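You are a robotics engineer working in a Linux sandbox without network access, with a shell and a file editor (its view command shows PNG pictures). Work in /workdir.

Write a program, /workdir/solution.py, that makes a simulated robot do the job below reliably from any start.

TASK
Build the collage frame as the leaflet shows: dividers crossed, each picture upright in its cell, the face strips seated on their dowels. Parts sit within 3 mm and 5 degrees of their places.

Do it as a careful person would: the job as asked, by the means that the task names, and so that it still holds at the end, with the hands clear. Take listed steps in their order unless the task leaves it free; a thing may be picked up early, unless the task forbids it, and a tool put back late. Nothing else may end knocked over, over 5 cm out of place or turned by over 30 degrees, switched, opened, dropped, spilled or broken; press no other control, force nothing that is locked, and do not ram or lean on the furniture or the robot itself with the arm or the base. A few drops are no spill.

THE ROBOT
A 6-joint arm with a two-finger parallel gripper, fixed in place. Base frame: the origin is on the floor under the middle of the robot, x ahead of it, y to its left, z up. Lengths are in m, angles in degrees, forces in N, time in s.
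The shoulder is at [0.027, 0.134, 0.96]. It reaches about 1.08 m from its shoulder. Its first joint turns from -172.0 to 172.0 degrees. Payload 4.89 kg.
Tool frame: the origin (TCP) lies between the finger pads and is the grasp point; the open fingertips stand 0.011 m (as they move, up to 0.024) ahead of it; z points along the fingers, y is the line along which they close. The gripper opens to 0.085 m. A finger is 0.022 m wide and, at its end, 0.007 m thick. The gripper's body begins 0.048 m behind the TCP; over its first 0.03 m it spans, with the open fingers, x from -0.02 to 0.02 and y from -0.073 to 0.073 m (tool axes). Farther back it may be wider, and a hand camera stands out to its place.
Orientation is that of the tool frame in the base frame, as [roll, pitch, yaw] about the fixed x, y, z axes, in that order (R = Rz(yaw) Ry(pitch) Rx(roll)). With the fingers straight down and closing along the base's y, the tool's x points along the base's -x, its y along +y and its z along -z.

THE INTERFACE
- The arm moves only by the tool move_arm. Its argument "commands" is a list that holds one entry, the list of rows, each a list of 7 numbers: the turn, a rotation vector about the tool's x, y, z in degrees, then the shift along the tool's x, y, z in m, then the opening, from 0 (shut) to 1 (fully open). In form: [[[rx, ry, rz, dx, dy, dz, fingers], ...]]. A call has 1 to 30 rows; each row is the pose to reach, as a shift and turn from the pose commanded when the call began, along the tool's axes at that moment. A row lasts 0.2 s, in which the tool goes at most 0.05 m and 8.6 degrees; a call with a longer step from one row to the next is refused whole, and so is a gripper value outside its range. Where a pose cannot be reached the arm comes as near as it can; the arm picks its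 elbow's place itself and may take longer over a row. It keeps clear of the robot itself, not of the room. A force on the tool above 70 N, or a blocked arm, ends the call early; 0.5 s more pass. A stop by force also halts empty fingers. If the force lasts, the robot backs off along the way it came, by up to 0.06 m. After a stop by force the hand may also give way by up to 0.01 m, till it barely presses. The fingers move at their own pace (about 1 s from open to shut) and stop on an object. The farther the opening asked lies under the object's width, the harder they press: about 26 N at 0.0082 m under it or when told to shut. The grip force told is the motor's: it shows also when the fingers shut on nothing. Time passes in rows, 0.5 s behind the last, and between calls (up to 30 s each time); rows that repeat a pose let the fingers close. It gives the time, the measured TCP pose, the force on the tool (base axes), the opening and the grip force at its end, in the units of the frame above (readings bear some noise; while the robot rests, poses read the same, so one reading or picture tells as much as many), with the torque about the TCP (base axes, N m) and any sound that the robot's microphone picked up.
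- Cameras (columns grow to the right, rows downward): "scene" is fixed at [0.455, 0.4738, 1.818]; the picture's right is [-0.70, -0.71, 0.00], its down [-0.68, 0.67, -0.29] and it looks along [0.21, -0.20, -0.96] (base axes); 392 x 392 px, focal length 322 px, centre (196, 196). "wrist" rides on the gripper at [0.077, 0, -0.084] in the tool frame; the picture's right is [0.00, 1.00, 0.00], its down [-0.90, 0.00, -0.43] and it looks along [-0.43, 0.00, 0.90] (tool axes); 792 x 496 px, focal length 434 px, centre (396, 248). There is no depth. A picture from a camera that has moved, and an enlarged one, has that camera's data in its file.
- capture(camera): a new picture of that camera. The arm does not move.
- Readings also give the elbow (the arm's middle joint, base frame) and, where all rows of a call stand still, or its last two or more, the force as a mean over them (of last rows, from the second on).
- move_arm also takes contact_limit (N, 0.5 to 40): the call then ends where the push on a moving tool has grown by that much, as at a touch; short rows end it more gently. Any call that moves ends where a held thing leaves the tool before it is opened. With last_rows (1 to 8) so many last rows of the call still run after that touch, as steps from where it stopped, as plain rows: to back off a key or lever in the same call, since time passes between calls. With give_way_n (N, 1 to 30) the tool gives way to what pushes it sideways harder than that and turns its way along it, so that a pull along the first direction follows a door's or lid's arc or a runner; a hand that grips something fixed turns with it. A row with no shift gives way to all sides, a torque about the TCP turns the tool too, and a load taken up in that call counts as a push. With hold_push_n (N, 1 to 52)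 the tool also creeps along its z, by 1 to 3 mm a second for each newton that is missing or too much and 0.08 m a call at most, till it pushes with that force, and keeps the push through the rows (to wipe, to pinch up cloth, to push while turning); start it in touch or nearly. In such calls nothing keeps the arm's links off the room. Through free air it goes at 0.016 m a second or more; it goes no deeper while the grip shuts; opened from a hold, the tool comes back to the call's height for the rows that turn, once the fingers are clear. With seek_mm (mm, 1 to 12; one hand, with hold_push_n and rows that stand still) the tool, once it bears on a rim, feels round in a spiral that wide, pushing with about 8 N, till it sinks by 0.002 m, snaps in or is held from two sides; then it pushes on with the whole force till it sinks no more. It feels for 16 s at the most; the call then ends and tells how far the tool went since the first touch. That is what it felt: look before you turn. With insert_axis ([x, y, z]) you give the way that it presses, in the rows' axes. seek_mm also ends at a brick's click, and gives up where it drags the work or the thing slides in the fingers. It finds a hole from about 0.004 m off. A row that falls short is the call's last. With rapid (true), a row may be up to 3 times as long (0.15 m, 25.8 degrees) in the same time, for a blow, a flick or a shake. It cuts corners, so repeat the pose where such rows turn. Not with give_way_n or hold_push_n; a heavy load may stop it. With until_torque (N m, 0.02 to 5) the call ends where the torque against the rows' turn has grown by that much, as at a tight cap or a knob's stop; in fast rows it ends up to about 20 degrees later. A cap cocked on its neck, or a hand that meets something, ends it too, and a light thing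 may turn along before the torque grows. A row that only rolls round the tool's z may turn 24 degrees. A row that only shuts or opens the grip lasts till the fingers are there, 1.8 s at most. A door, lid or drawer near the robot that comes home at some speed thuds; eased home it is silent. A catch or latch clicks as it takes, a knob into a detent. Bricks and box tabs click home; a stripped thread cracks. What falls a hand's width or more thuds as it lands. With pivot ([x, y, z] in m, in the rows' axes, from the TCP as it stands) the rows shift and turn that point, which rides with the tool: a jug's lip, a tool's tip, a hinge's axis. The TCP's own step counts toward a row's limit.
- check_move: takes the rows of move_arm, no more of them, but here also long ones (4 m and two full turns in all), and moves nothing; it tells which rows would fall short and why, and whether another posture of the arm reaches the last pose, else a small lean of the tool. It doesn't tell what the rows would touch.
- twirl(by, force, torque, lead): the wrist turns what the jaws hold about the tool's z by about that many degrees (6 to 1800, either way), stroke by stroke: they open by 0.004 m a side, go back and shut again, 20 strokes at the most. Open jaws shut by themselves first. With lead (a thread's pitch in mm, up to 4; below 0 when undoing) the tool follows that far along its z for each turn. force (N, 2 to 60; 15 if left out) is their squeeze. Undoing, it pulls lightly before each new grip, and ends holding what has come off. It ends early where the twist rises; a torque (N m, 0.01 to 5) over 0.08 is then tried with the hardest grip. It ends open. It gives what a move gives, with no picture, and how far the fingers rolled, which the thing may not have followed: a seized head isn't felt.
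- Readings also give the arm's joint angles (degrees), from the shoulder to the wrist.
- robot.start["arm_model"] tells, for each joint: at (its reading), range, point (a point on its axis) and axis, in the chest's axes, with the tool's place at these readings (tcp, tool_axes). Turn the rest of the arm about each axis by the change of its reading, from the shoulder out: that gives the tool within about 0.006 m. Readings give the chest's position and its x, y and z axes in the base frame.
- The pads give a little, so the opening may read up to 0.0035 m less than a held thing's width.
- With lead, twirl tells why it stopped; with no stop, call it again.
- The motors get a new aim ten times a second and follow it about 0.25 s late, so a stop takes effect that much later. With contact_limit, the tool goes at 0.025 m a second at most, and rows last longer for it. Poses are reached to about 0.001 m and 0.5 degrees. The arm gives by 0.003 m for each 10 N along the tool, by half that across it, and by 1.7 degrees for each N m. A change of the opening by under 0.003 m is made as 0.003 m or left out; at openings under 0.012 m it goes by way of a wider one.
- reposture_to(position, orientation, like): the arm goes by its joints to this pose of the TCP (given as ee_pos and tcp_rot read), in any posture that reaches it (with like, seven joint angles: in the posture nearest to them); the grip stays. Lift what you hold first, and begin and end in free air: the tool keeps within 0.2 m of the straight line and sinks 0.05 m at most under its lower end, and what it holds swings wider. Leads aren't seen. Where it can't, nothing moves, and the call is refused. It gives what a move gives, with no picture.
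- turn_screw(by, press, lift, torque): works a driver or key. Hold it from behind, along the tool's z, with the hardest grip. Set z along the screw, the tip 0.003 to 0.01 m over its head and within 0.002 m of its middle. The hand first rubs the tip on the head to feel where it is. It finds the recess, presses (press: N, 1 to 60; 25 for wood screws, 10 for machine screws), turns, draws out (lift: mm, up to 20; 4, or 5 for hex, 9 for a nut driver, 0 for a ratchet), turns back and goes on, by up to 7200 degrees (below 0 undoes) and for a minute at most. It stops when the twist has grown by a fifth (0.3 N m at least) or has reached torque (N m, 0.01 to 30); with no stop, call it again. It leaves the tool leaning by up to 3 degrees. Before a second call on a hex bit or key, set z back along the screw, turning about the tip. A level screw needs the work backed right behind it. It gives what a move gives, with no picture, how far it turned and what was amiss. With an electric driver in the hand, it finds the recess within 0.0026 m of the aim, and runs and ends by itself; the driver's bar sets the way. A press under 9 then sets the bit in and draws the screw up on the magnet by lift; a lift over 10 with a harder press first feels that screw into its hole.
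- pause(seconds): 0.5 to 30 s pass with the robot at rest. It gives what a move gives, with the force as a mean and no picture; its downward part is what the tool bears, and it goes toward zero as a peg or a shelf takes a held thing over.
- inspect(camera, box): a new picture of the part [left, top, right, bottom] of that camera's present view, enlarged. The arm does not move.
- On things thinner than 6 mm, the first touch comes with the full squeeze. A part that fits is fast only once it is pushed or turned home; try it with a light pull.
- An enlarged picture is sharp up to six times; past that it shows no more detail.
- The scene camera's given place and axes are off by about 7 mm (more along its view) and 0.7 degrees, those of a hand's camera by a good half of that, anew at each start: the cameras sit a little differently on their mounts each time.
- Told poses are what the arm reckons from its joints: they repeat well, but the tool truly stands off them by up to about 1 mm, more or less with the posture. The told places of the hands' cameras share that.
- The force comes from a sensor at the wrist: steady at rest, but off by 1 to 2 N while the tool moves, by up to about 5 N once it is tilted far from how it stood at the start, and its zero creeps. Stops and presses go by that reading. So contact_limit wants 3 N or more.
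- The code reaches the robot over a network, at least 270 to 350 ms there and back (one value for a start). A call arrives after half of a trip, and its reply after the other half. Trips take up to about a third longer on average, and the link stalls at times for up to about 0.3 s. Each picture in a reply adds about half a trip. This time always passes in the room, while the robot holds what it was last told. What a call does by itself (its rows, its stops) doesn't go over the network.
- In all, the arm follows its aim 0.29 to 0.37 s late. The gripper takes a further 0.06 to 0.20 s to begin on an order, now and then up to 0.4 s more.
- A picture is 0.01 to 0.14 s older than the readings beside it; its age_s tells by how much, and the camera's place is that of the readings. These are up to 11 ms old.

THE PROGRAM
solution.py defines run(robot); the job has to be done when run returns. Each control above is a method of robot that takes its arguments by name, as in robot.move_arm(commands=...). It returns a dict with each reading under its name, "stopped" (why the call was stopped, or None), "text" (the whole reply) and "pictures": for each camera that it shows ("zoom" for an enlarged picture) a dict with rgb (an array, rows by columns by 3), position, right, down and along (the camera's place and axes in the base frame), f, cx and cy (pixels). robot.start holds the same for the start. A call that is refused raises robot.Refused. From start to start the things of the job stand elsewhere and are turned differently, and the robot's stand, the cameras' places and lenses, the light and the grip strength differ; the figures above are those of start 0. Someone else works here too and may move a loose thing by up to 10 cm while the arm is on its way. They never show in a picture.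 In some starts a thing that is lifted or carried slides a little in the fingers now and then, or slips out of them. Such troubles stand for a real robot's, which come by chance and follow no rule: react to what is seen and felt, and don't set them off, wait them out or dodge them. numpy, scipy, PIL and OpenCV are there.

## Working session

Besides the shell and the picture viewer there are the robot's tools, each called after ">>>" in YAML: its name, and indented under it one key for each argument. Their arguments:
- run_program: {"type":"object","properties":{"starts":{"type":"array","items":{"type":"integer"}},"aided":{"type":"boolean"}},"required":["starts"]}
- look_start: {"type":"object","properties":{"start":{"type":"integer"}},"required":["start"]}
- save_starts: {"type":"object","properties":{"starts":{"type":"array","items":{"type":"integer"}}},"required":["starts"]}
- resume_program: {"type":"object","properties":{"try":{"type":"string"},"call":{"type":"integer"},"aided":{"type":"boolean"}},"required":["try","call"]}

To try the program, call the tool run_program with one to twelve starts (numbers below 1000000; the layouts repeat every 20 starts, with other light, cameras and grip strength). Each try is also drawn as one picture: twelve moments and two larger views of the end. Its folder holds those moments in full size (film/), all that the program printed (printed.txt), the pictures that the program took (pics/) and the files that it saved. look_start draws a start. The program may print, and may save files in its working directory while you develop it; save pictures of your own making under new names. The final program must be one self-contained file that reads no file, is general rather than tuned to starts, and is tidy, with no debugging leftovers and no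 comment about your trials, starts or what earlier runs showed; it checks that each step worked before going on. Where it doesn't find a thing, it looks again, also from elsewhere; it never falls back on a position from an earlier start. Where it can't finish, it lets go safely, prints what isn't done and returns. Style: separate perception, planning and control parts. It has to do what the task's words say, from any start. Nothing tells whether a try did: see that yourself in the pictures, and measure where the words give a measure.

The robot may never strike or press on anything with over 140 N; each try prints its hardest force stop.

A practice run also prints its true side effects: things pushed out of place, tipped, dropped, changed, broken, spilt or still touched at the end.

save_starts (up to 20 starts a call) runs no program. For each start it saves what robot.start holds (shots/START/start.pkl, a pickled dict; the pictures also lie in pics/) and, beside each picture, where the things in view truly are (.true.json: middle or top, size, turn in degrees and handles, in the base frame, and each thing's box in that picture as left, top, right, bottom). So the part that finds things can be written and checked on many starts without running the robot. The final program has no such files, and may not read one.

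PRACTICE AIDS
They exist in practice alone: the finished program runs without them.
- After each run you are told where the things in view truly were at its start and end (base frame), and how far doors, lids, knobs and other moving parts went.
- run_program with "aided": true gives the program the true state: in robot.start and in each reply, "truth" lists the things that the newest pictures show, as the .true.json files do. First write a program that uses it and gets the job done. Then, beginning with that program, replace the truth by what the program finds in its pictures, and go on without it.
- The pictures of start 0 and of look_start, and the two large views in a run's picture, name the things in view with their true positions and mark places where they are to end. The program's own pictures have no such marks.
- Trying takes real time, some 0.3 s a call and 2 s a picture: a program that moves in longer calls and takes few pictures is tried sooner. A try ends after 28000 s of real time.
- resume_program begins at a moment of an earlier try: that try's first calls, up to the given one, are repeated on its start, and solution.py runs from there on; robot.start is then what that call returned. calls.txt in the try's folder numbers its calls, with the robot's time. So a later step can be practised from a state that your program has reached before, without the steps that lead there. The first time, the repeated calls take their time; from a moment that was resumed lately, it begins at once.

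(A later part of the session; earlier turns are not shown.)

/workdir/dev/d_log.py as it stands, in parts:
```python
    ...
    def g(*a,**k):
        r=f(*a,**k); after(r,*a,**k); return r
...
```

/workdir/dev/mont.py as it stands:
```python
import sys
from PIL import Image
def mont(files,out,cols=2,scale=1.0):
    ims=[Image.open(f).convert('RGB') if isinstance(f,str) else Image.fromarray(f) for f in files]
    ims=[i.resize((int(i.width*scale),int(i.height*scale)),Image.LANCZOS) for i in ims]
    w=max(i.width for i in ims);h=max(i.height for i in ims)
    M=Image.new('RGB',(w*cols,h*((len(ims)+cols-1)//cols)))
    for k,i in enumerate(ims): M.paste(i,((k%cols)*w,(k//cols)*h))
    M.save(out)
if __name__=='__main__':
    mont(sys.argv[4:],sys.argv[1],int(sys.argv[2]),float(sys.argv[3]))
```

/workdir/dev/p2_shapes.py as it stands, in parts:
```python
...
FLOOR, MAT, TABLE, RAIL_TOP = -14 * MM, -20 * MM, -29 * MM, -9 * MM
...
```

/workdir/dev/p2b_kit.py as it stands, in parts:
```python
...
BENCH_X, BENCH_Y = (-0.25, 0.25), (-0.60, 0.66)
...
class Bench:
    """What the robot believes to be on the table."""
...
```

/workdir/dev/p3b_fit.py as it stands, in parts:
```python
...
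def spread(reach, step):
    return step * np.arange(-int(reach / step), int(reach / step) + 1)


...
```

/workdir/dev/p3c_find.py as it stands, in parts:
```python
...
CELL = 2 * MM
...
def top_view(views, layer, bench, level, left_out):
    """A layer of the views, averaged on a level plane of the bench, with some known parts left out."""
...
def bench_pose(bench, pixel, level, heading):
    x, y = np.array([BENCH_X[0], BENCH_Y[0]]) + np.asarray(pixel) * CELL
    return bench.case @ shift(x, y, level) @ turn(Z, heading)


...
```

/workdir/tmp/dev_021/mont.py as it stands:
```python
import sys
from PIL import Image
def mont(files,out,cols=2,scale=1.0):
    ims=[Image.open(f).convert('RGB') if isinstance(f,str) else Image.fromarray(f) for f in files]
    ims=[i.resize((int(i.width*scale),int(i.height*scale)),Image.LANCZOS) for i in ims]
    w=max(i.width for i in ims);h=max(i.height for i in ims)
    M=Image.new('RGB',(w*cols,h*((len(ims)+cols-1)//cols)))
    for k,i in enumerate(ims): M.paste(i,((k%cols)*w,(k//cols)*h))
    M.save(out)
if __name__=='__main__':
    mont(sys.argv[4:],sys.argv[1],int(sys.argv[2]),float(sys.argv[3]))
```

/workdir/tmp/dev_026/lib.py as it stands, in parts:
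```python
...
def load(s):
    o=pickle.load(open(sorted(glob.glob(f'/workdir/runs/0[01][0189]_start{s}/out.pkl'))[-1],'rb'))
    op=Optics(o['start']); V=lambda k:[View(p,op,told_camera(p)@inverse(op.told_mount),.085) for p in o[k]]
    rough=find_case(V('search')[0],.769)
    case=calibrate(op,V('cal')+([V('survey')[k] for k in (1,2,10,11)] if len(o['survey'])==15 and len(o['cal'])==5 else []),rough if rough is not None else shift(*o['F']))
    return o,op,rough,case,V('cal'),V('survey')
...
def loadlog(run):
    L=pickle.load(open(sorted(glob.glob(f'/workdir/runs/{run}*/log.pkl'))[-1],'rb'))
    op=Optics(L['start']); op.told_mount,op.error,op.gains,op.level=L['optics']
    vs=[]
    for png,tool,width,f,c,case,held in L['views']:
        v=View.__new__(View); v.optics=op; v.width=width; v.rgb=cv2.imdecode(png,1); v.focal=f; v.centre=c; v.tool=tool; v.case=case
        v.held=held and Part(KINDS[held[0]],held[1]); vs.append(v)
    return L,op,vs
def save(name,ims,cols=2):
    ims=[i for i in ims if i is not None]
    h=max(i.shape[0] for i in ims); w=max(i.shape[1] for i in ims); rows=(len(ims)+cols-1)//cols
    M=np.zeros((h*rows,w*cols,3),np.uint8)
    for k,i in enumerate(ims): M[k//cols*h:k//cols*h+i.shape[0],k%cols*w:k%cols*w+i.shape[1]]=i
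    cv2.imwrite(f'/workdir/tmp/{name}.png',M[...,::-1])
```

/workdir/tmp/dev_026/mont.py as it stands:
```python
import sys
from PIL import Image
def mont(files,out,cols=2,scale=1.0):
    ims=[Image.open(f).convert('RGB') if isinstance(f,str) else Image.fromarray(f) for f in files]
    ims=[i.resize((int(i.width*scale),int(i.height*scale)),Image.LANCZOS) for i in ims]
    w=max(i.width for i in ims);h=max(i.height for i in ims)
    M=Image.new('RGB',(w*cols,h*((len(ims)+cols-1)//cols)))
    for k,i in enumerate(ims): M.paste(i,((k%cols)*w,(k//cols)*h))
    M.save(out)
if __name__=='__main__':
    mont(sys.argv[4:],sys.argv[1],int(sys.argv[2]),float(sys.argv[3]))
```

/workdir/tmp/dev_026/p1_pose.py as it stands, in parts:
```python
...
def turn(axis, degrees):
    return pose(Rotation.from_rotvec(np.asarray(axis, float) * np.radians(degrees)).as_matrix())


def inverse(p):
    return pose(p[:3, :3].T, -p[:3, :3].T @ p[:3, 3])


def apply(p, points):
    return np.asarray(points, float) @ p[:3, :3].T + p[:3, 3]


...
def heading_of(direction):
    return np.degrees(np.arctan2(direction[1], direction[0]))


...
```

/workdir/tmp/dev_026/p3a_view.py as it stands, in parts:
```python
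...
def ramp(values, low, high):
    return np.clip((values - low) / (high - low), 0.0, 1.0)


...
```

View /workdir/tmp/a.png

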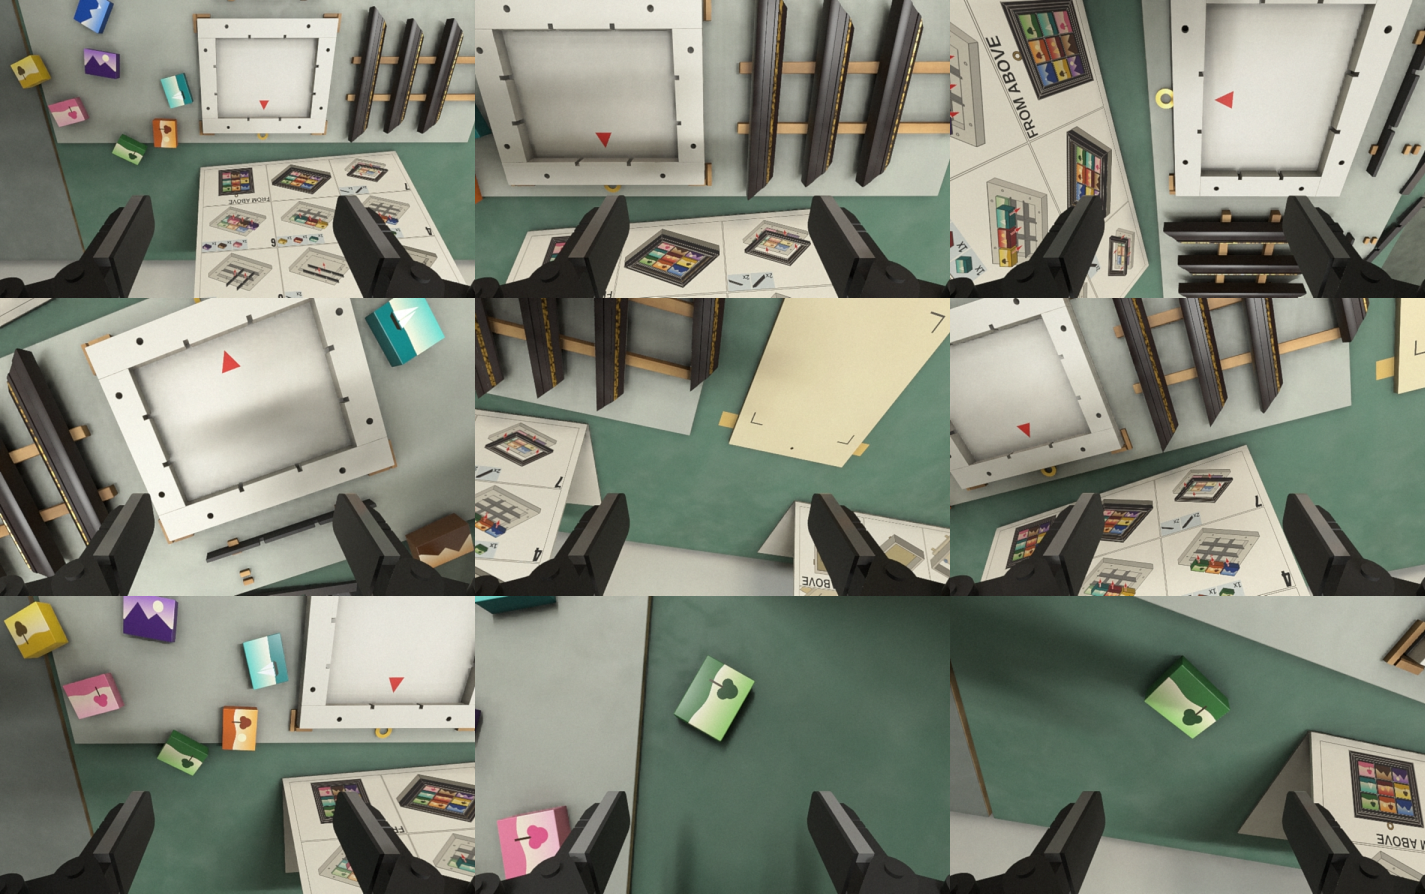

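```bash
cd /workdir && sed -n 1,221p dev/p2_shapes.py; cat dev/p3d_track.py
```

```text
# ======================================================================================
# Shapes: the kit, the bench fixture and the hand, as unions of convex solids
# ======================================================================================

MM = 1e-3


class Solid:
    """A convex body, given by its corners."""

    def __init__(self, corners, planes=None):
        self.corners = np.asarray(corners, float)
        if planes is None:
            planes = ConvexHull(self.corners).equations
            planes = planes[np.unique(np.round(planes, 5) + 0.0, axis=0, return_index=True)[1]]
        self.planes, self.middle = planes, self.corners.mean(0)
        self.radius = np.linalg.norm(self.corners - self.middle, axis=1).max()

    def moved(self, p):
        normals = self.planes[:, :3] @ p[:3, :3].T
        return Solid(apply(p, self.corners), np.column_stack([normals, self.planes[:, 3] - normals @ p[:3, 3]]))

    def edges(self):
        """Each edge as its two ends and the normals of its two faces."""
        on = np.abs(self.corners @ self.planes[:, :3].T + self.planes[:, 3]) < 1e-6
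        for i, j in itertools.combinations(range(len(self.corners)), 2):
            faces = np.flatnonzero(on[i] & on[j])
            if len(faces) == 2:
                yield self.corners[i], self.corners[j], self.planes[faces[0], :3], self.planes[faces[1], :3]

    def span(self, origins, rays, margin=0.0):
        """Where each line origin + t * ray enters and leaves; it misses if that is not in order."""
        rate = rays @ self.planes[:, :3].T
        rate = np.where(np.abs(rate) < 1e-9, 1e-9, rate)
        t = (margin - origins @ self.planes[:, :3].T - self.planes[:, 3]) / rate
        return np.where(rate < 0, t, -np.inf).max(-1), np.where(rate > 0, t, np.inf).min(-1)


def hidden(eye, points, solids, margin=0.0, until=0.998):
    """Which points have one of the solids between them and the eye."""
    result = np.zeros(len(points), bool)
    rays = unit(points - eye)
    for solid in solids if len(points) else ():
        offset = solid.middle - eye
        if offset @ offset - (rays @ offset).max() ** 2 > (solid.radius + 2 * MM) ** 2:
            continue
        enter, leave = solid.span(eye, points - eye, margin)
        result |= (enter < leave) & (enter < until) & (leave > 0)
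    return result


class Obstacles:
    """Solids to keep clear of."""

    def __init__(self, solids):
        self.solids = solids
        self.low = np.array([solid.corners.min(0) for solid in solids])
        self.high = np.array([solid.corners.max(0) for solid in solids])

    def clearance(self, points, enough=0.01):
        """The least distance from any of the points, up to enough; below 0 if one lies inside."""
        low, high, least = self.low - enough, self.high + enough, enough
        for k in np.flatnonzero(np.all((low < points.max(0)) & (high > points.min(0)), 1)):
            near, planes = points[np.all((points > low[k]) & (points < high[k]), 1)], self.solids[k].planes
            if len(near):
                least = min(least, (near @ planes[:, :3].T + planes[:, 3]).max(1).min())
        return least

    def tops(self, points):
        """The height of the highest solid on the plumb line through each point; 0 where there is none."""
        spans = [solid.span(points * (1, 1, 0), Z) for solid in self.solids]
        return np.max([np.where(enter < leave, leave, 0.0) for enter, leave in spans], 0)


def box(x, y, z):
    """A box from its ranges in mm."""
    return Solid(np.array(list(itertools.product(x, y, z))) * MM)


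def both(value):
    return (-value, value)


class Shape:
    """Solids, with points along their edges (each with its direction and its two face normals)."""

    def __init__(self, solids, edges=None, spacing=3 * MM):
        self.solids, self.corners = solids, np.vstack([solid.corners for solid in solids])
        rows = []
        for a, b, first, second in edges or [edge for solid in solids for edge in solid.edges()]:
            length = np.linalg.norm(b - a)
            count = max(int(length / spacing), 3 if length > 3.5 * MM else 1)
            rows += [[a + (b - a) * (k + 1) / (count + 1), unit(b - a), first, second] for k in range(count)]
        self.points, self.tangents, self.first, self.second = np.swapaxes(rows, 0, 1)
        self.outline = np.vstack([self.points, self.corners])
        x = self.points[:, 0]
        self.ends = np.sign(x) * (np.abs(self.tangents[:, 0]) < 0.9) * (np.abs(x) > 0.68 * self.corners[:, 0].max())

    def at(self, p):
        return [solid.moved(p) for solid in self.solids]


@dataclass(eq=False)
class Kind:
    """A sort of part. Its x runs along its length and its z is up in the finished frame."""

    family: str
    name: str
    size: np.ndarray
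    shape: Shape
    marks: np.ndarray = None    # x of the notches or dowels
    notch_side: int = 0

    @property
    def body(self):
        """Its solids without the dowels."""
        return self.shape.solids[:2 if self.family == "strip" else None]


def prism_edges(near, far, caps):
    """The edges of a body between two like outlines; caps holds the normals of the outlines' faces."""
    sides = unit(np.cross(np.roll(near, -1, 0) - near, far - near))
    edges = list(zip(near, far, sides, np.roll(sides, 1, 0)))
    for loop, cap in zip((near, far), caps):
        edges += zip(loop, np.roll(loop, -1, 0), sides, itertools.repeat(cap))
    return edges


def divider_kind(name, length, notch, notch_side):
    """Two notches of half its height open to the top (+1) or to the bottom (-1)."""
    stops = [-length / 2, -notch - 2.4, -notch + 2.4, notch - 2.4, notch + 2.4, length / 2]
    solids = [box(both(length / 2), both(2), (0, -7 * notch_side))]
    solids += [box(stops[k:k + 2], both(2), (0, 7 * notch_side)) for k in (0, 2, 4)]
    outline = notch_side * np.column_stack([np.repeat(stops, 2), [-7, 7, 7, 0, 0, 7, 7, 0, 0, 7, 7, -7]])
    faces = [np.insert(outline, 1, y, axis=1) * MM for y in both(2)]
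    shape = Shape(solids, prism_edges(*faces, both(Y)))
    return Kind("divider", name, np.array([length, 4, 14]) * MM, shape, np.array(both(notch)) * MM, notch_side)


# A face strip's section in mm, as a picture shows it; +y is its thin inner lip, and its dowels hang from z = -9.
STRIP_BODY = [(9, 6), (6.5, 7.5), (3.5, 8.3), (-11.5, 8.8), (-14.1, 8.2), (-14.5, 7), (-14.5, -9), (9, -9)]
STRIP_LIP = [(9, -1.6), (14.8, -1.6), (14.8, 2.1), (9, 6)]
BEAD, DOWEL_Y, DOWEL_LENGTH = (7.8, 7.2), -3.0, 9.0


def strip_kind(name, length, dowel):
    """A moulding with mitred ends, on two dowels."""
    def corners(section, end):
        return np.array([(end * (length / 2 - 15 - y), y, z) for y, z in section]) * MM

    solids = [Solid(np.vstack([corners(section, end) for end in both(1)])) for section in (STRIP_BODY, STRIP_LIP)]
    solids += [box((x - 2.7, x + 2.7), (DOWEL_Y - 2.7, DOWEL_Y + 2.7), (-9 - DOWEL_LENGTH, -9)) for x in both(dowel)]
    ends = [corners(STRIP_BODY + STRIP_LIP[:-1], end) for end in both(1)]
    shape = Shape(solids, prism_edges(*ends, [unit(end * X + Y) for end in both(1)]))
    return Kind("strip", name, np.array([length, 30, 18]) * MM, shape, np.array(both(dowel)) * MM)


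SLOT_X, SLOT_Y = 24.67, 30.67
LONG_DIVIDER = divider_kind("long divider", 189, SLOT_Y, +1)
SHORT_DIVIDER = divider_kind("short divider", 153, SLOT_X, -1)
LONG_STRIP = strip_kind("long face strip", 240, 70)
SHORT_STRIP = strip_kind("short face strip", 204, 52)
BLOCK = Kind("block", "picture", np.array([56, 44, 18]) * MM, Shape([box(both(27.75), both(21.75), both(8.85))]))

# The case's own axes: the origin is level with its rim, x follows its red arrow, y is to the left.
FLOOR, MAT, TABLE, RAIL_TOP = -14 * MM, -20 * MM, -29 * MM, -9 * MM
HOLES = np.array([(x, y, 0) for a, b in ((90, 70), (52, 108)) for x in both(a) for y in both(b)]) * MM
ARROW = np.array([0.048, 0.0, FLOOR])


def case_shape():
    """The rim's top is outlined: its border, the opening with its slots, and the dowel holes."""
    def slotted(half, across, slot):
        steps = [(-half, 0)] + [p for s in both(slot) for p in ((s - 2.4, 0), (s - 2.4, 5), (s + 2.4, 5), (s + 2.4, 0))]
        return np.array([(across + depth, along) for along, depth in steps])

    ends, sides = slotted(90, 72, SLOT_Y), slotted(72, 90, SLOT_X) @ [[0, 1], [-1, 0]]
    circle = 3.25 * np.array([(np.cos(a), np.sin(a)) for a in np.arange(12) * np.pi / 6])
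    loops = [np.array([(102, 120), (102, -120), (-102, -120), (-102, 120)]), np.vstack([ends, sides, -ends, -sides])]
    edges = []
    for loop in loops + [hole[:2] / MM + circle for hole in HOLES]:
        corners = np.column_stack([loop, np.zeros(len(loop))]) * MM
        edges += [(a, b, Z, np.cross(Z, unit(b - a))) for a, b in zip(corners, np.roll(corners, -1, 0))]
    solids = [box(both(102), both(120), (-20, -14))]
    solids += [box((s * 72, s * 102), both(120), (-14, 0)) for s in both(1)]
    solids += [box(both(72), (s * 90, s * 120), (-14, 0)) for s in both(1)]
    return Shape(solids, edges, spacing=5 * MM)


CASE = case_shape()

FULL_OPENING = 0.085
FINGER_THICKNESS = 0.007


def fingertip(width):
    """How far the fingertips stand ahead of the TCP; they swing forward as they close."""
    return np.sqrt(0.05715 ** 2 - (width / 2 - 0.0055) ** 2) - 0.03256


def finger_solids(width):
    """Pads, their backing and the links of both fingers, in the tool's axes."""
    h, t = width / 2 / MM, fingertip(width) / MM
    knuckle_y, knuckle_z = np.interp(h, [0, 15, 42.5], [56, 60, 63]), np.interp(h, [0, 15, 42.5], [-66, -73, -87])
    outlines = [(11, [(h, t), (h + 7, t), (h + 7, t - 38), (h, t - 38)]),
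                (7, [(h + 7, t - 6), (h + 11.5, t - 6), (h + 13.5, t - 12), (h + 13.5, t - 42), (h + 7, t - 42)]),
                (13.5, [(h, t - 38), (h + 13, t - 38), (h + 32, t - 47), (knuckle_y + 6, knuckle_z + 3),
                        (knuckle_y + 3, knuckle_z - 6), (h, t - 55)]),
                (19.5, [(h, t - 48), (h + 13, t - 52), (20, -80), (6, -80)])]
    return [Solid([np.array([x, side * y, z]) * MM for y, z in outline for x in both(depth)])
            for depth, outline in outlines for side in both(1)]


PALM = [Solid([np.array([x, side * y, z]) * MM for y, z in ((20, -50), (43, -82), (38, -105))
               for side in both(1) for x in both(15)]),
        Solid([np.array([40 * np.cos(a), 40 * np.sin(a), z]) * MM
               for a in np.arange(12) * np.pi / 6 for z in (-104, -190)]),
        box((61, 95), both(18), (-120, -85)),
        box((-66, -30), both(19), (-124, -84))]


# ======================================================================================
# Perception: checking on known things
# ======================================================================================

NEARBY = (twists(x=spread(6, 1), y=spread(6, 1), yaw=spread(3, 1)), twists(x=spread(2, 1), z=spread(4, 1), pitch=spread(3, 1)))


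def style_of(kind):
    return "colour" if kind is BLOCK else "dark"


def find_again(views, part, bench):
    """The part as close views show it at about its known place, however it lies now; None if it is not there."""
    others, supports = bench.solids(part), bench.supports(part)
    seed = shift(*part.pose[:3, 3]) @ turn(Z, heading_of(part.pose[:3, 0]))
    if part.kind is BLOCK:
        fit = fit_shape(views, BLOCK.shape, "colour", search_shape(views, BLOCK.shape, "colour", part.pose, NEARBY, others),
                        leeway(3, 3, 3, 5, 5, 5), others=others)
        merit, p = (fit.quality, fit.pose) if fit.quality > GOOD_FIT + 0.1 else fit_block(views, seed, others, supports)
        reading = read_block(views, p) if merit > GOOD_FIT - 0.08 else None
        return reading and replace(reading[0], merit=merit)
    merit, p = judge_bar(views, part.kind, search_shape(views, part.kind.shape, "dark", part.pose, NEARBY, others), others)
    merit *= settled(Part(part.kind, p), supports)
    if merit < SURE_FIT:
        merit, p = max((merit, p), fit_bar(views, part.kind, seed, others, supports), key=lambda r: r[0])
    return replace(part, pose=p, merit=merit) if merit > GOOD_FIT else None


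def track_part(view, part, others):
    """Fits a part that is expected to lie where it was, to one more view."""
    return fit_shape([view], part.kind.shape, style_of(part.kind), part.pose, leeway(1, 1, 0.4, 0.5, 0.5, 0.7), others=others)


def track_held(view, held):
    """Fits the part in the fingers. The pads keep it in line, but it may slide and swivel between them."""
    shape, style, about = held.kind.shape, style_of(held.kind), inverse(held.pose)
    guess, reaches = view.tool @ held.pose, (2, 1, 0.5, 0.3)

    def plausibility(fit):
        return fit.quality - gap(guess, fit.pose)[1] / 150

    if held.kind.family == "divider":   # seen edge-on, it shows neither its depth nor its swivel
        slack = leeway(3, 0.5, 0.02, 0.1, 0.02, 0.02)
        p = search_shape([view], shape, style, guess, [twists(x=spread(14, 0.5), y=spread(1, 0.5))], about=about)
        best = fit_shape([view], shape, style, p, slack, reaches[1:], about=about)
    else:
        slack = leeway(3, 0.5, 1.5, 0.5, 2, 0.05)
        best = fit_shape([view], shape, style, guess, slack, reaches, about=about)
        if best.quality < SURE_FIT:
            grid = twists(x=spread(12, 1), z=spread(8, 2), pitch=spread(8, 2))
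            starts = [search_shape([view], shape, style, guess @ about @ turn(Y, pitch) @ held.pose, [grid], about=about)
                      for pitch in (0, -14, 14, -28, 28)]
            rival = max((fit_shape([view], shape, style, p, slack, reaches, about=about) for p in starts), key=plausibility)
            best = rival if plausibility(rival) > plausibility(best) + 0.04 else best
    if style == "dark":     # the two edges of an end face lie close together and are easily confused
        p = search_shape([view], shape, style, best.pose, [twists(x=spread(3, 0.2))], about=about, play=0.2 * MM)
        best = fit_shape([view], shape, style, p, slack, (0.6, 0.4, 0.3), about=about)
    return best


def track_seated(views, part, others):
    """Fits a part that has been let go in its place, where it may have stuck on the way down."""
    shape, style, slack = part.kind.shape, style_of(part.kind), leeway(1, 1, 2, 2, 2, 1)
    grid = twists(z=np.arange(0, 10.1, 1), pitch=spread(6, 0.75), roll=spread(12, 3) if part.kind is BLOCK else (0,))
    home, raised_up = (fit_shape(views, shape, style, p, slack, (1.5, 1.0, 0.6), others)
                       for p in (part.pose, search_shape(views, shape, style, part.pose, [grid], others)))
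    return raised_up if raised_up.quality > home.quality + 0.05 else home


def track_case(views, bench, in_front=()):
    """The pose of the case, which lies loose between its corner stops on a loose mat; None if the views do not tell."""
    def fitted(p):
        others = [solid for part in [*replace(bench, case=p).parts(), *in_front] for solid in part.solids]
        return fit_shape(views, CASE, "light", p, leeway(1.5, 1.5, 1, 0.15, 0.15, 0.7), (2.5, 1.2, 0.6, 0.4), others)

    fit = fitted(bench.case)
    if fit.quality > 0.5 and fit.matched > 40:
        return fit.pose
    # It may have been pushed along: each round dark spot near one of its holes is tried as that hole.
    middle = bench.case[:3, 3]
    spots = [spot for view in views[:2] for spot in view.onto_level(view.dark_spots(3.2 * MM * view.scale(middle)), middle[2])]
    fits = [fitted(shift(*spot) @ turn(Z, yaw) @ shift(*-hole) @ bench.case) for spot in spots
            for hole in apply(bench.case, HOLES) if np.linalg.norm(spot - hole) < 0.05 for yaw in (0, -2, 2)]
    fit = max(fits, key=lambda f: f.quality * f.matched, default=fit)
    return fit.pose if fit.quality > 0.65 and fit.matched > 30 else None
```

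```bash
cd /workdir && sed -n 1,60p dev/p3c_find.py; cat dev/p4b_route.py; ls runs | grep -E "^02[0168]"
```

```text
# ======================================================================================
# Perception: finding the loose parts
# ======================================================================================

CELL = 2 * MM
FAINT_FIT, GOOD_FIT, SURE_FIT = 0.42, 0.58, 0.85


def top_view(views, layer, bench, level, left_out):
    """A layer of the views, averaged on a level plane of the bench, with some known parts left out."""
    x, y = np.meshgrid(np.arange(*BENCH_X, CELL), np.arange(*BENCH_Y, CELL))
    points = apply(bench.case, np.stack([x, y, np.full_like(x, level)], -1))
    known = [solid for part in left_out for solid in part.solids]
    total, weight = np.zeros(x.shape, np.float32), np.zeros(x.shape, np.float32)
    for view in views:
        pixels = view.project(points)
        seen = sample(view.clear * (1 - view.silhouette(known, grow=2)), pixels)
        total += seen * sample(cv2.blur(getattr(view, layer), (2, 2)), pixels)
        weight += seen
    return total / np.maximum(weight, 1.0)


def bench_pose(bench, pixel, level, heading):
    x, y = np.array([BENCH_X[0], BENCH_Y[0]]) + np.asarray(pixel) * CELL
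    return bench.case @ shift(x, y, level) @ turn(Z, heading)


def bar_seeds(image, length, width, flank, count):
    """The best places of a dark bar in a top view, each as (strength, pixel, heading)."""
    side = int(np.hypot(*image.shape))
    long, wide, far = int(length / CELL), max(int(width / CELL), 2), int(flank / CELL)
    found = []
    for heading in np.arange(0, 180, 2.0):
        matrix = cv2.getRotationMatrix2D((image.shape[1] / 2, image.shape[0] / 2), heading, 1.0)
        matrix[:, 2] += (side - np.array(image.shape[::-1])) / 2
        turned = cv2.warpAffine(image, matrix, (side, side))
        inside, beyond = cv2.blur(turned, (long | 1, wide | 1)), cv2.blur(turned, (7, wide | 1))
        score = (inside - 0.4 * (np.roll(inside, far, 0) + np.roll(inside, -far, 0))
                 - 0.1 * (np.roll(beyond, long // 2 + 7, 1) + np.roll(beyond, -long // 2 - 7, 1)))
        for _ in range(count):
            _, strength, _, (column, row) = cv2.minMaxLoc(score)
            if strength < 0.25:
                break
            found.append((strength, cv2.invertAffineTransform(matrix) @ (column, row, 1), heading))
            score[max(row - far, 0):row + far, max(column - long // 2, 0):column + long // 2] = 0
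    seeds = []
    for seed in sorted(found, key=lambda s: -s[0]):
        offsets = [((seed[1] - pixel) @ [1, 1j] * np.exp(-1j * np.radians(heading)), seed[2] - heading)
                   for _, pixel, heading in seeds]
        if not any(abs(o.real) < long / 2 and abs(o.imag) < far and abs(np.sin(np.radians(a))) < 0.4 for o, a in offsets):
            seeds.append(seed)
    return seeds[:count]


def marks_support(views, kind, p, others):
    """Evidence for a bar's way up: light through its notches, or its gilt bead and its dowels in sight."""
    if kind.family == "divider":
        points = np.array([(x + dx * MM, 0, kind.notch_side * z * MM)
                           for x in kind.marks for dx in both(0.8) for z in (2.5, 3.5, 4.5, 5.5)])
    else:
@lru_cache(maxsize=None)
def hand_outline(millimetres):
    """Points along the hand's edges at this opening, in the tool's axes."""
    return np.vstack([Shape(finger_solids(millimetres * MM)).outline, Shape(PALM, spacing=12 * MM).outline])


def hand_points(width, held=None):
    points = hand_outline(int(round(width / MM)))
    return points if held is None else np.vstack([points, apply(held.pose, held.kind.shape.outline)])


WRIST_RADIUS = 0.068    # of the room that each of the wrist's joints takes up
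SIGHT_TILT = 15.5       # degrees between the fingers and the middle of the camera's unobstructed field
TRAVEL_HEIGHT = 0.028   # of the lowest point of hand and load, above the case's rim
APPROACH = 0.04         # the last, guarded stretch of the way to a part
RELEASE = 0.008         # how much wider than a part the fingers open to let go of it


class Planner:
    """Finds poses and routes that the arm can reach without touching anything."""

    def __init__(self, start, optics, bench):
        self.kinematics, self.optics, self.bench = Kinematics(start), optics, bench

    def room(self, tool, points, obstacles, enough=0.01):
        """The clearance of these points of the tool, and of the wrist; -1 out of reach."""
        angles = self.kinematics.joints(tool)
        if angles is None:
            return -1.0
        wrist = obstacles.clearance(self.kinematics.forward(angles)[1], WRIST_RADIUS + enough) - WRIST_RADIUS
        return min(obstacles.clearance(apply(tool, points), enough), wrist)

    def viewpoint(self, point, distance, heading, tilt):
        """A free pose that looks at the point, as nearly as may be from the side asked for."""
        obstacles, hand = self.bench.obstacles(), hand_points(FULL_OPENING)
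        changes = itertools.product(range(-180, 180, 15), range(-12, 49, 6), (0, 0.04, 0.08))
        for swing, lean, back in sorted(changes, key=lambda c: abs(c[0]) / 4 + abs(c[1]) + 300 * c[2]):
            tool = hand_turn(heading + swing, tilt + lean - SIGHT_TILT)
            sight = self.optics.mount[:3, 3] + (distance + back) * turn(Y, -SIGHT_TILT)[:3, 2]
            tool[:3, 3] = point - tool[:3, :3] @ sight
            if self.room(tool, hand, obstacles, 0.03) >= 0.03 and self.kinematics.joints(shift(0.01) @ tool) is not None:
                return tool
        return None

    def aloft(self, tool, points):
        """The pose straight above, at which it is safe to travel."""
        return raised(tool, max(self.bench.case[2, 3] + TRAVEL_HEIGHT - apply(tool, points)[:, 2].min(), 0.0))

    def sweep(self, a, b):
        """Poses along a straight line, turning the way that the joints allow; None if out of reach."""
        first, last = self.kinematics.joints(a), self.kinematics.joints(b)
        if first is None or last is None:
            return None
        for count in range(int(gap(a, b)[0] / 0.035) + 1, 200):
            path = [pose(self.kinematics.forward(first + (last - first) * share)[0][:3, :3], blend(a, b, share)[:3, 3])
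                    for share in np.linspace(0, 1, count + 1)]
            if max(gap(p, q)[1] for p, q in zip(path, path[1:])) < 7.5:
                return path[1:]
        return None

    def route(self, start, goal, points):
        """Poses that lead up, across and down to the goal; None if there is no way."""
        obstacles, up, over = self.bench.obstacles(), self.aloft(start, points), self.aloft(goal, points)
        middle = self.sweep(up, over)
        if middle is None:
            return None
        middle = middle[(len(middle) - 1) // 2]
        for back, rise in ((0, 0), (0, 0.03), (0.08, 0), (0.08, 0.04), (0.16, 0.03), (0.16, 0.1), (0.05, 0.2)):
            via = self.aloft(shift(-back, 0, rise) @ middle, points)
            legs = [self.sweep(up, via), self.sweep(via, over)] if back or rise else [self.sweep(up, over)]
            if all(legs) and all(self.room(tool, points, obstacles, 0.004) >= 0.004 for leg in legs for tool in leg):
                return straight(start, up, 0.015) + sum(legs, []) + straight(over, goal, 0.02)
        return None


def straight(a, b, step):
    """Poses from a (left out) to b, this far apart."""
    distance, angle = gap(a, b)
    count = int(np.ceil(max(distance / step, angle / 6) - 1e-3))
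    return [blend(a, b, (k + 1) / count) for k in range(count)]


020_start7
021_start11
021_start12
021_start16
021_start3
026_start20
026_start22
026_start25
026_start30
026_start33
026_start35
026_start38
026_start39
028_start32
028_start36
028_start55
028_start58
```

```bash
cd /workdir && cat > tmp/t_leaf.py <<'E'
exec(open('/workdir/dev/lib.py').read())
def find_leaflet(views, bench):
    table = ramp(top_view(views, "greenness", bench, TABLE, ()), 0.0, 0.07)
    grid = np.stack(np.meshgrid(spread(0.09, CELL), spread(0.24, CELL)), -1)
    best, most = None, 0.0
    for heading in spread(16, 0.5):
        behind, along = np.moveaxis(grid @ turn(Z, heading)[:2, :2], -1, 0)
        beyond, foot, front = np.abs(along) - 0.21, np.abs(behind - 0.007) < 0.007, np.abs(behind + 0.005) < 0.005
        green = (front & (beyond < 0), foot & (np.abs(beyond - 0.01) < 0.01))
        white = (foot & (beyond < 0), foot & (np.abs(beyond + 0.01) < 0.01))
        scores = cv2.filter2D(table, -1, sum(g / g.sum() - w / w.sum() for g, w in zip(green, white)))
        _, score, _, pixel = cv2.minMaxLoc(scores[:, int((0.12 - BENCH_X[0]) / CELL):])
        if score > most:
            best, most = bench_pose(bench, np.add(pixel,(int((0.12 - BENCH_X[0]) / CELL),0)), TABLE, heading), score
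    return best, most, table
ims=[]
def go(name,views,case):
    b=Bench(case); t=time.time(); p,s,table=find_leaflet(views,b); q=inverse(case)@p
    print(name,round(s,2),(q[:2,3]*1e3).round(0),round(heading_of(q[:3,0]),1),'corners',(apply(q,[(0,-.21,0),(0,.21,0)])[:,:2]*1e3).round(0).tolist(),'t%.1f'%(time.time()-t))
    im=cv2.cvtColor((table*255).astype(np.uint8),cv2.COLOR_GRAY2RGB)
    for c in apply(q,[(0,-.21,0),(0,.21,0)]): cv2.circle(im,tuple(((c[:2]-(BENCH_X[0],BENCH_Y[0]))/CELL).round().astype(int).tolist()),2,(255,0,0),-1)
    ims.append(np.ascontiguousarray(im[:,170:]))
for r in sorted(glob.glob('/workdir/runs/02[0168]_*')):
    L,op,vs=loadlog(os.path.basename(r)); go(os.path.basename(r),vs[1:22],vs[21].case)
for s in (0,1,4,6,8,9,13):
    o,op,rough,case,cal,sv=load(s); go(s,cal+sv,case)
save('a',ims,12)
E
python3 tmp/t_leaf.py
```

```text
020_start7 1.72 [204. -68.] 3.5 corners [[217.0, -278.0], [191.0, 142.0]] t0.8
021_start11 1.73 [180.  18.] 3.5 corners [[193.0, -192.0], [167.0, 228.0]] t0.7
021_start12 1.81 [174.  -2.] -0.0 corners [[174.0, -212.0], [174.0, 208.0]] t0.7
021_start16 1.73 [174.  76.] 5.5 corners [[194.0, -133.0], [154.0, 285.0]] t0.7
021_start3 1.71 [202. -18.] 2.5 corners [[211.0, -228.0], [193.0, 192.0]] t0.7
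026_start20 1.7 [184.  38.] 2.0 corners [[191.0, -172.0], [177.0, 248.0]] t0.7
026_start22 1.73 [198.   0.] 3.5 corners [[211.0, -210.0], [185.0, 210.0]] t0.7
026_start25 1.88 [204. -20.] -0.0 corners [[204.0, -230.0], [204.0, 190.0]] t0.7
026_start30 1.74 [194.  60.] -3.0 corners [[183.0, -150.0], [205.0, 270.0]] t0.7
026_start33 1.72 [200.  46.] 10.5 corners [[238.0, -160.0], [162.0, 252.0]] t0.7
026_start35 1.68 [172.  90.] -2.5 corners [[163.0, -120.0], [181.0, 300.0]] t0.7
026_start38 1.77 [192.  28.] 7.0 corners [[218.0, -180.0], [166.0, 236.0]] t0.7
026_start39 1.75 [202. -76.] 10.0 corners [[238.0, -283.0], [166.0, 131.0]] t0.7
028_start32 1.84 [174.  -2.] -0.0 corners [[174.0, -212.0], [174.0, 208.0]] t0.7
028_start36 1.76 [172.  76.] 5.5 corners [[192.0, -133.0], [152.0, 285.0]] t0.7
028_start55 1.75 [172.  92.] -2.5 corners [[163.0, -118.0], [181.0, 302.0]] t0.7
028_start58 1.71 [192.  28.] 7.0 corners [[218.0, -180.0], [166.0, 236.0]] t0.7
0 1.71 [184.  38.] 2.0 corners [[191.0, -172.0], [177.0, 248.0]] t0.7
1 1.75 [200.  -4.] 12.0 corners [[244.0, -209.0], [156.0, 201.0]] t0.7
4 1.74 [206.  28.] 5.5 corners [[226.0, -181.0], [186.0, 237.0]] t0.6
6 1.82 [200.   0.] -8.5 corners [[169.0, -208.0], [231.0, 208.0]] t0.6
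8 1.59 [210.   2.] 9.5 corners [[245.0, -205.0], [175.0, 209.0]] t0.6
9 1.36 [204.  38.] 12.5 corners [[249.0, -167.0], [159.0, 243.0]] t0.6
13 1.73 [200.  46.] 10.5 corners [[238.0, -160.0], [162.0, 252.0]] t0.7
```

View /workdir/tmp/a.png

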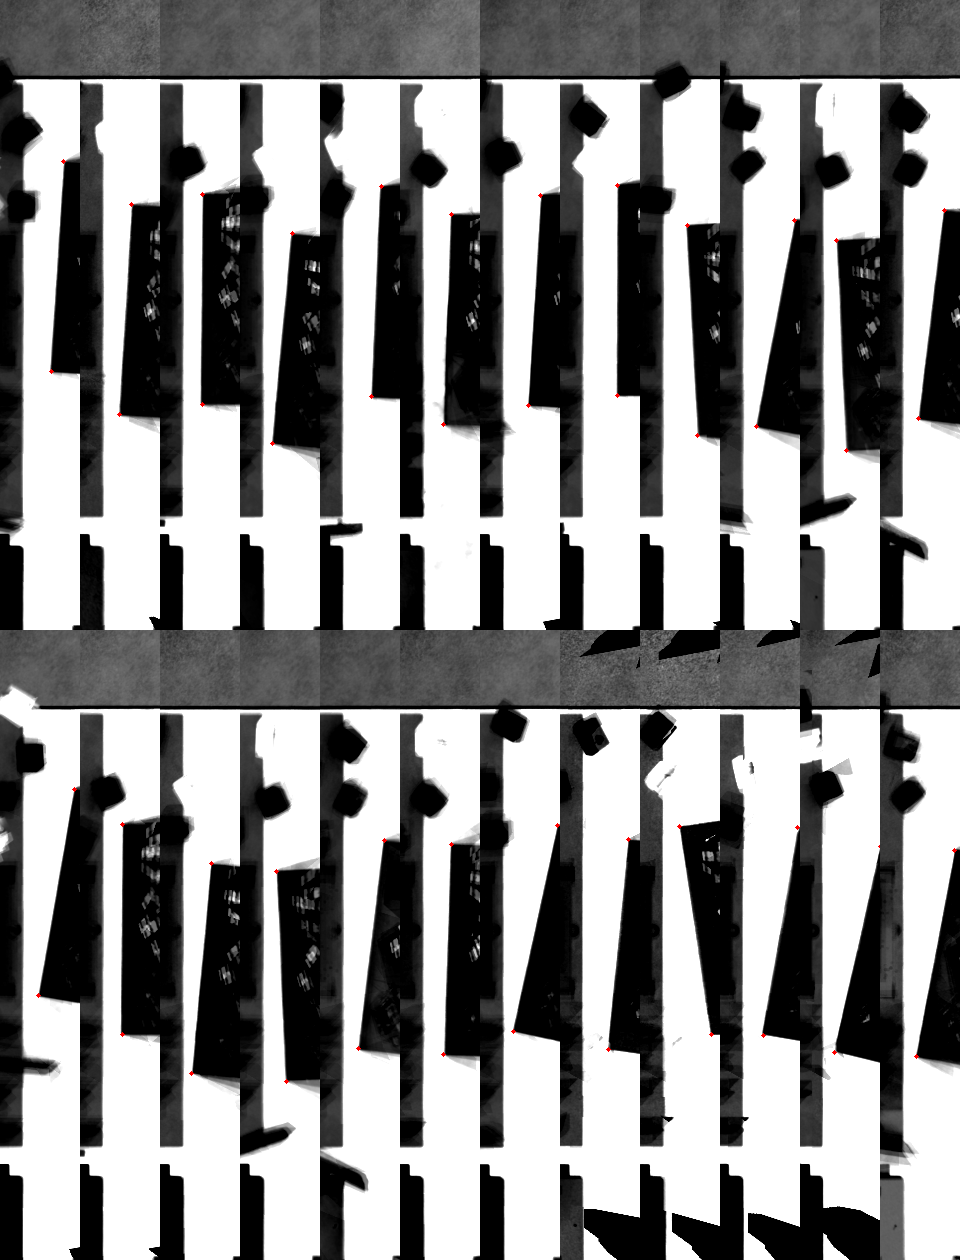

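```bash
cd /workdir && sed -n 60,269p dev/p3c_find.py; grep -n "CARDS\|BENCH_X" dev/p*.py
```

```text
    else:
        reach = kind.size[0] / 2 - 0.03
        points = [(x, (BEAD[0] + 0.4) * MM, (BEAD[1] + 0.5) * MM) for x in np.linspace(-reach, reach, 40)]
        points = np.array(points + [(x, DOWEL_Y * MM, z * MM) for x in kind.marks for z in np.linspace(-17, -12, 8)])
    support = 0.0
    for view in views:
        eye, world = apply(inverse(p), view.eye), apply(p, points)
        seen = view.shows(world) & ~hidden(view.eye, world, others, until=0.98)
        if kind.family == "divider":
            seen &= ~hidden(eye, points, kind.shape.solids, margin=0.6 * MM, until=np.inf)
            support += 1.5 * np.sum(1 - 2 * sample(view.darkness, view.project(world))[seen])
        else:
            seen &= ~hidden(eye, points, kind.body, margin=0.2 * MM)
            support += np.sum(2.5 * sample(cv2.dilate(view.gold, np.ones((3, 3))), view.project(world))[seen] - 1)
    return support


def facing(views, kind, p, most):
    """Those views that show the most of a part at p, the nearer ones first."""
    points = apply(p, kind.shape.outline[::5])
    shares = [view.shows(points).mean() / np.sqrt(np.linalg.norm(view.eye - p[:3, 3])) for view in views]
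    return [views[k] for k in np.argsort(shares)[::-1][:most] if shares[k] > 0.25]


def settled(part, supports):
    """1 if the part touches what it lies on, down to 0.5 if it floats or is sunk in."""
    rest = supports.clearance(apply(part.pose, part.kind.shape.outline))
    return 0.5 + 0.5 * ramp(abs(rest), 6 * MM, 2 * MM)


def propped(kind, p, supports):
    """The pose that a bar at a level pose p takes on what is below it, which may prop up one of its ends."""
    x = np.linspace(-0.5, 0.5, 40) * kind.size[0]
    z = supports.tops(apply(p, np.outer(x, X)))
    rises = (z[20:] - z[:20, None]) / (x[20:] - x[:20, None])
    middles = z[:20, None] - rises * x[:20, None]
    height, rise = middles.max() + kind.size[2] / 2, rises.flat[middles.argmax()]
    return raised(p, height - p[2, 3]) @ turn(Y, -np.degrees(np.arctan(rise)))


ACROSS = twists(y=spread(12, 1.5), z=spread(12, 2), yaw=spread(3, 0.75))
ALONG = twists(x=spread(24, 1.5))
CLOSER = twists(y=spread(2, 1), z=spread(2, 1), roll=spread(12, 6), pitch=spread(4, 1), yaw=spread(0.5, 0.5))
STANCES = {"divider": [turn(X, roll) for roll in (0, 78, 102)],
           "strip": [turn(Z, way) @ turn(X, roll) for way in (0, 180) for roll in (0, 35, -25, -47, 90, 180, -147)]}


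def judge_bar(views, kind, guess, others, reaches=(2.5, 1.2, 0.6)):
    """Fits a divider or strip. Returns (merit, pose)."""
    fit = fit_shape(views, kind.shape, "dark", guess, leeway(5, 4, 4, 8, 3, 3), reaches, others)
    ways = [fit.pose, fit.pose @ turn(X, 180)] if kind.family == "divider" else [fit.pose]
    marks = [np.clip(marks_support(views, kind, p, others) / max(len(fit.hits), 100), -0.3, 0.3) + 0.01 * p[2, 2]
             for p in ways]
    return fit.quality * min(fit.matched / 60, 1.0) + 0.6 * max(marks), ways[np.argmax(marks)]


def fit_bar(views, kind, seed, others, supports):
    """The best pose of a divider or strip near the seed, however it lies. Returns (merit, pose)."""
    views, rough, found = facing(views, kind, seed, 6), [], []
    leaning = propped(kind, seed, supports)
    for start, stance in itertools.product([seed, leaning] if 4 < gap(seed, leaning)[1] < 25 else [seed], STANCES[kind.family]):
        p = search_shape(views[:4], kind.shape, "dark", start @ stance, (ACROSS, ALONG, CLOSER), others, inverse(stance))
        rough.append(judge_bar(views[:4], kind, p, others, (2.5,)))
    for merit, p in sorted(rough, key=lambda r: -r[0])[:3]:
        if merit > 0.25:
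            p = search_shape(views, kind.shape, "dark", p, (ALONG, CLOSER), others)
            merit, p = judge_bar(views, kind, p, others)
        found.append((merit * settled(Part(kind, p), supports), p))
    return max(found, key=lambda r: r[0])


def overlap(a, b):
    """Whether two parts are taken to fill the same space."""
    line = np.outer(np.linspace(-0.45, 0.45, 19), a.kind.size * X)
    local = np.abs(apply(inverse(b.pose) @ a.pose, line))
    return np.mean(np.all(local < b.kind.size / 2 + [0, 2.5 * MM, 2.5 * MM], 1)) > 0.3


def discredit(part, bench):
    """How much merit a find loses for having been refuted before."""
    return 0.12 * sum(other.kind is part.kind and overlap(part, other) for other in bench.refuted)


def find_bars(views, bench, least):
    """Adds those of the missing dividers and strips that the views show to the bench's loose parts."""
    searches = {"strip": ((-3, -14), 0.016, 0.028, 0.025), "divider": ((-13, -25, 2), 0.004, 0.016, 0.0)}
    for family, (levels, width, flank, mitre) in searches.items():
        for _ in range(2):
            wanted = [place.kind for place in bench.missing() if place.kind.family == family]
            others, supports, taken, fits = bench.solids(), bench.supports(), bench.parts(), []
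            count = len(wanted) + 2 + min(len(bench.refuted), 3)
            for level in levels if wanted else ():
                image = top_view(views, "darkness", bench, level * MM, [part for part in taken if part.kind is not BLOCK])
                for kind in dict.fromkeys(wanted):
                    for _, pixel, heading in bar_seeds(image, kind.size[0] - mitre, width, flank, count):
                        seed = Part(kind, bench_pose(bench, pixel, level * MM, heading))
                        if not any(fit.kind is kind and fit.merit > SURE_FIT and overlap(seed, fit) for fit in fits):
                            merit, p = fit_bar(views, kind, seed.pose, others, supports)
                            fits.append(Part(kind, p, merit=merit - discredit(Part(kind, p), bench)))
            for part in sorted(fits, key=lambda fit: -fit.merit):
                if part.merit > least and not any(overlap(part, other) for other in taken):
                    taken.append(part)
                    if part.kind in wanted:
                        wanted.remove(part.kind)
                        bench.loose.append(part)


def skyline_contrast(views, p, skyline):
    """How much paler the face of a block at p is above this skyline than below it, in the best view."""
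    x = np.linspace(-24, 24, 25)
    y = np.interp(x, *np.transpose(skyline))
    gap_y = 3.2 * np.hypot(1, np.gradient(y, x))
    points = apply(p, np.array([np.column_stack([x, y + s * gap_y, np.full_like(x, 9)]) for s in both(1)]) * MM)
    best = 0.0
    for view in views:
        seen = view.shows(points).all(0)
        if seen.sum() > 14 and unit(view.eye - p[:3, 3]) @ p[:3, 2] > 0.3:
            below, above = sample(view.colour, view.project(points)).min(-1)[:, seen]
            best = max(best, np.mean(np.clip((above - below) / (above + 20), -0.2, 0.35)))
    return best


def block_hue(views, p):
    """The hue (degrees) and brightness of a block's most colourful patches, or None if it has none."""
    grid = np.array(list(itertools.product(np.linspace(-0.9, 0.9, 11), repeat=3)))
    points = apply(p, grid / np.abs(grid).max(1, keepdims=True).clip(0.1) * 0.92 * BLOCK.size / 2)
    colours = np.vstack([sample(view.colour, view.project(points))[view.shows(points)] for view in views])
    hue, saturation, value = cv2.cvtColor(colours[None].astype(np.float32) / 255, cv2.COLOR_RGB2HSV)[0].T
    strong = (saturation > 0.22) & (value > 0.08)
    if strong.sum() < 0.25 * len(hue) or strong.sum() < 50:
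        return None
    strong &= saturation >= np.median(saturation[strong])
    middle = np.angle(np.mean(np.exp(1j * np.radians(hue[strong]))), deg=True)
    return middle + np.median((hue[strong] - middle + 180) % 360 - 180), np.percentile(value[strong], 60)


def read_block(views, p):
    """Tells which picture a block at p is and turns the pose to fit it. Returns (part, doubt) or None."""
    colour = block_hue(views, p)
    if colour is None:
        return None
    turns = [p @ flip for flip in (np.eye(4), turn(Z, 180), turn(X, 180), turn(Y, 180))]
    readings = []
    for picture in PICTURES:
        doubt = abs((colour[0] - picture.hue + 180) % 360 - 180) / 12
        if picture.name in ("orange", "brown"):
            doubt += ramp(colour[1], 0.35, 0.6) if picture.name == "brown" else ramp(colour[1], 0.6, 0.35)
        if doubt < 3:
            contrasts = [skyline_contrast(views, q, picture.skyline) for q in turns]
            facing = [max(unit(view.eye - q[:3, 3]) @ q[:3, 2] for view in views) for q in turns]
            way = np.argmax(contrasts) if max(contrasts) > 0.07 else np.argmin(facing)
            readings.append((Part(BLOCK, turns[way], picture), doubt - 5 * max(contrasts)))
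    return min(readings, key=lambda r: r[1], default=None)


def block_seeds(image, count):
    """The best places of a block in a top view of vivid colours, each as (pixel, heading)."""
    image = closed(image, 0.016 / CELL)
    grid = np.arange(-22, 23) * CELL
    headings, scores = np.arange(0, 180, 10), []
    for heading in headings:
        local = (grid + 1j * grid[:, None]) * np.exp(-1j * np.radians(heading))
        beyond = np.maximum(np.abs(local.real) - BLOCK.size[0] / 2, np.abs(local.imag) - BLOCK.size[1] / 2)
        inside, ring = beyond < 0, (beyond > 3 * MM) & (beyond < 9 * MM)
        scores.append(cv2.filter2D(image, -1, inside / inside.sum() - 0.6 * ring / ring.sum()))
    best, way = np.max(scores, 0), np.argmax(scores, 0)
    for _ in range(count):
        _, strength, _, pixel = cv2.minMaxLoc(best)
        if strength > 0.12:
            yield pixel, headings[way[pixel[::-1]]]
            cv2.circle(best, pixel, int(0.035 / CELL), 0.0, -1)


def fit_block(views, seed, others, supports):
    """The best pose of a block near the seed, lying flat or else standing on a side. Returns (merit, pose)."""
    views = facing(views, BLOCK, seed, 6)
    slack, found = leeway(8, 8, 4, 9, 9, 12), []
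    flat = [turn(Z, heading) for heading in (0, -15, 15, 90)]
    aside = [shift(x * MM, y * MM) @ turn(Z, heading) for x, y in ((9, 0), (-9, 0), (0, 9), (0, -9)) for heading in (0, 90)]
    upended = [turn(Z, heading) @ stance for heading in range(0, 180, 30)
               for stance in (shift(z=0.013) @ turn(X, 90), shift(z=0.019) @ turn(Y, 90))]
    for stances in (flat, aside + [turn(Z, 45), turn(Z, -45)], upended):
        rough = [fit_shape(views[:4], BLOCK.shape, "colour", seed @ stance, slack, (9, 6, 3, 2), others) for stance in stances]
        for fit in sorted(rough, key=lambda f: f.quality)[-2:]:
            fit = fit_shape(views, BLOCK.shape, "colour", fit.pose, slack, (5, 2.5, 1.2, 0.6), others)
            found.append((fit.quality * min(fit.matched / 60, 1.0) * settled(Part(BLOCK, fit.pose), supports), fit.pose))
        if not 0.2 < max(merit for merit, _ in found) < GOOD_FIT + 0.15:
            break
    return max(found, key=lambda f: f[0])


def find_blocks(views, bench, least):
    """Adds those of the missing picture blocks that the views show to the bench's loose parts."""
    wanted = [place.picture for place in bench.missing() if place.picture]
    if not wanted:
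        return
    others, supports, readings = bench.solids(), bench.supports(), []
    for pixel, heading in block_seeds(top_view(views, "vivid", bench, MAT + 14 * MM, bench.parts()), len(wanted) + 8):
        seed = bench_pose(bench, pixel, MAT + 8 * MM, heading)
        rises = (0, 10, 21) if supports.clearance(apply(seed, BLOCK.shape.outline)) < -4 * MM else (0,)
        merit, p = max((fit_block(views, raised(seed, rise * MM), others, supports) for rise in rises), key=lambda f: f[0])
        reading = read_block(views, p) if merit > least else None
        if reading:
            readings.append((reading[1] - 4 * (merit - discredit(reading[0], bench)), replace(reading[0], merit=merit)))
    for doubt, part in sorted(readings, key=lambda r: r[0]):
        if doubt < -1.5 and part.picture in wanted and not any(overlap(part, other) for other in bench.parts()):
            wanted.remove(part.picture)
            bench.loose.append(part)


dev/p2b_kit.py:86:BENCH_X, BENCH_Y = (-0.25, 0.25), (-0.60, 0.66)
dev/p2b_kit.py:94:CARDS = [leaning_card(140, (-250, 310)), leaning_card(170, (520, 1000))]
dev/p2b_kit.py:123:        return Obstacles([solid.moved(self.case) for solid in FIXTURE + CARDS] + self.solids(without))
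dev/p3c_find.py:11:    x, y = np.meshgrid(np.arange(*BENCH_X, CELL), np.arange(*BENCH_Y, CELL))
dev/p3c_find.py:24:    x, y = np.array([BENCH_X[0], BENCH_Y[0]]) + np.asarray(pixel) * CELL
```

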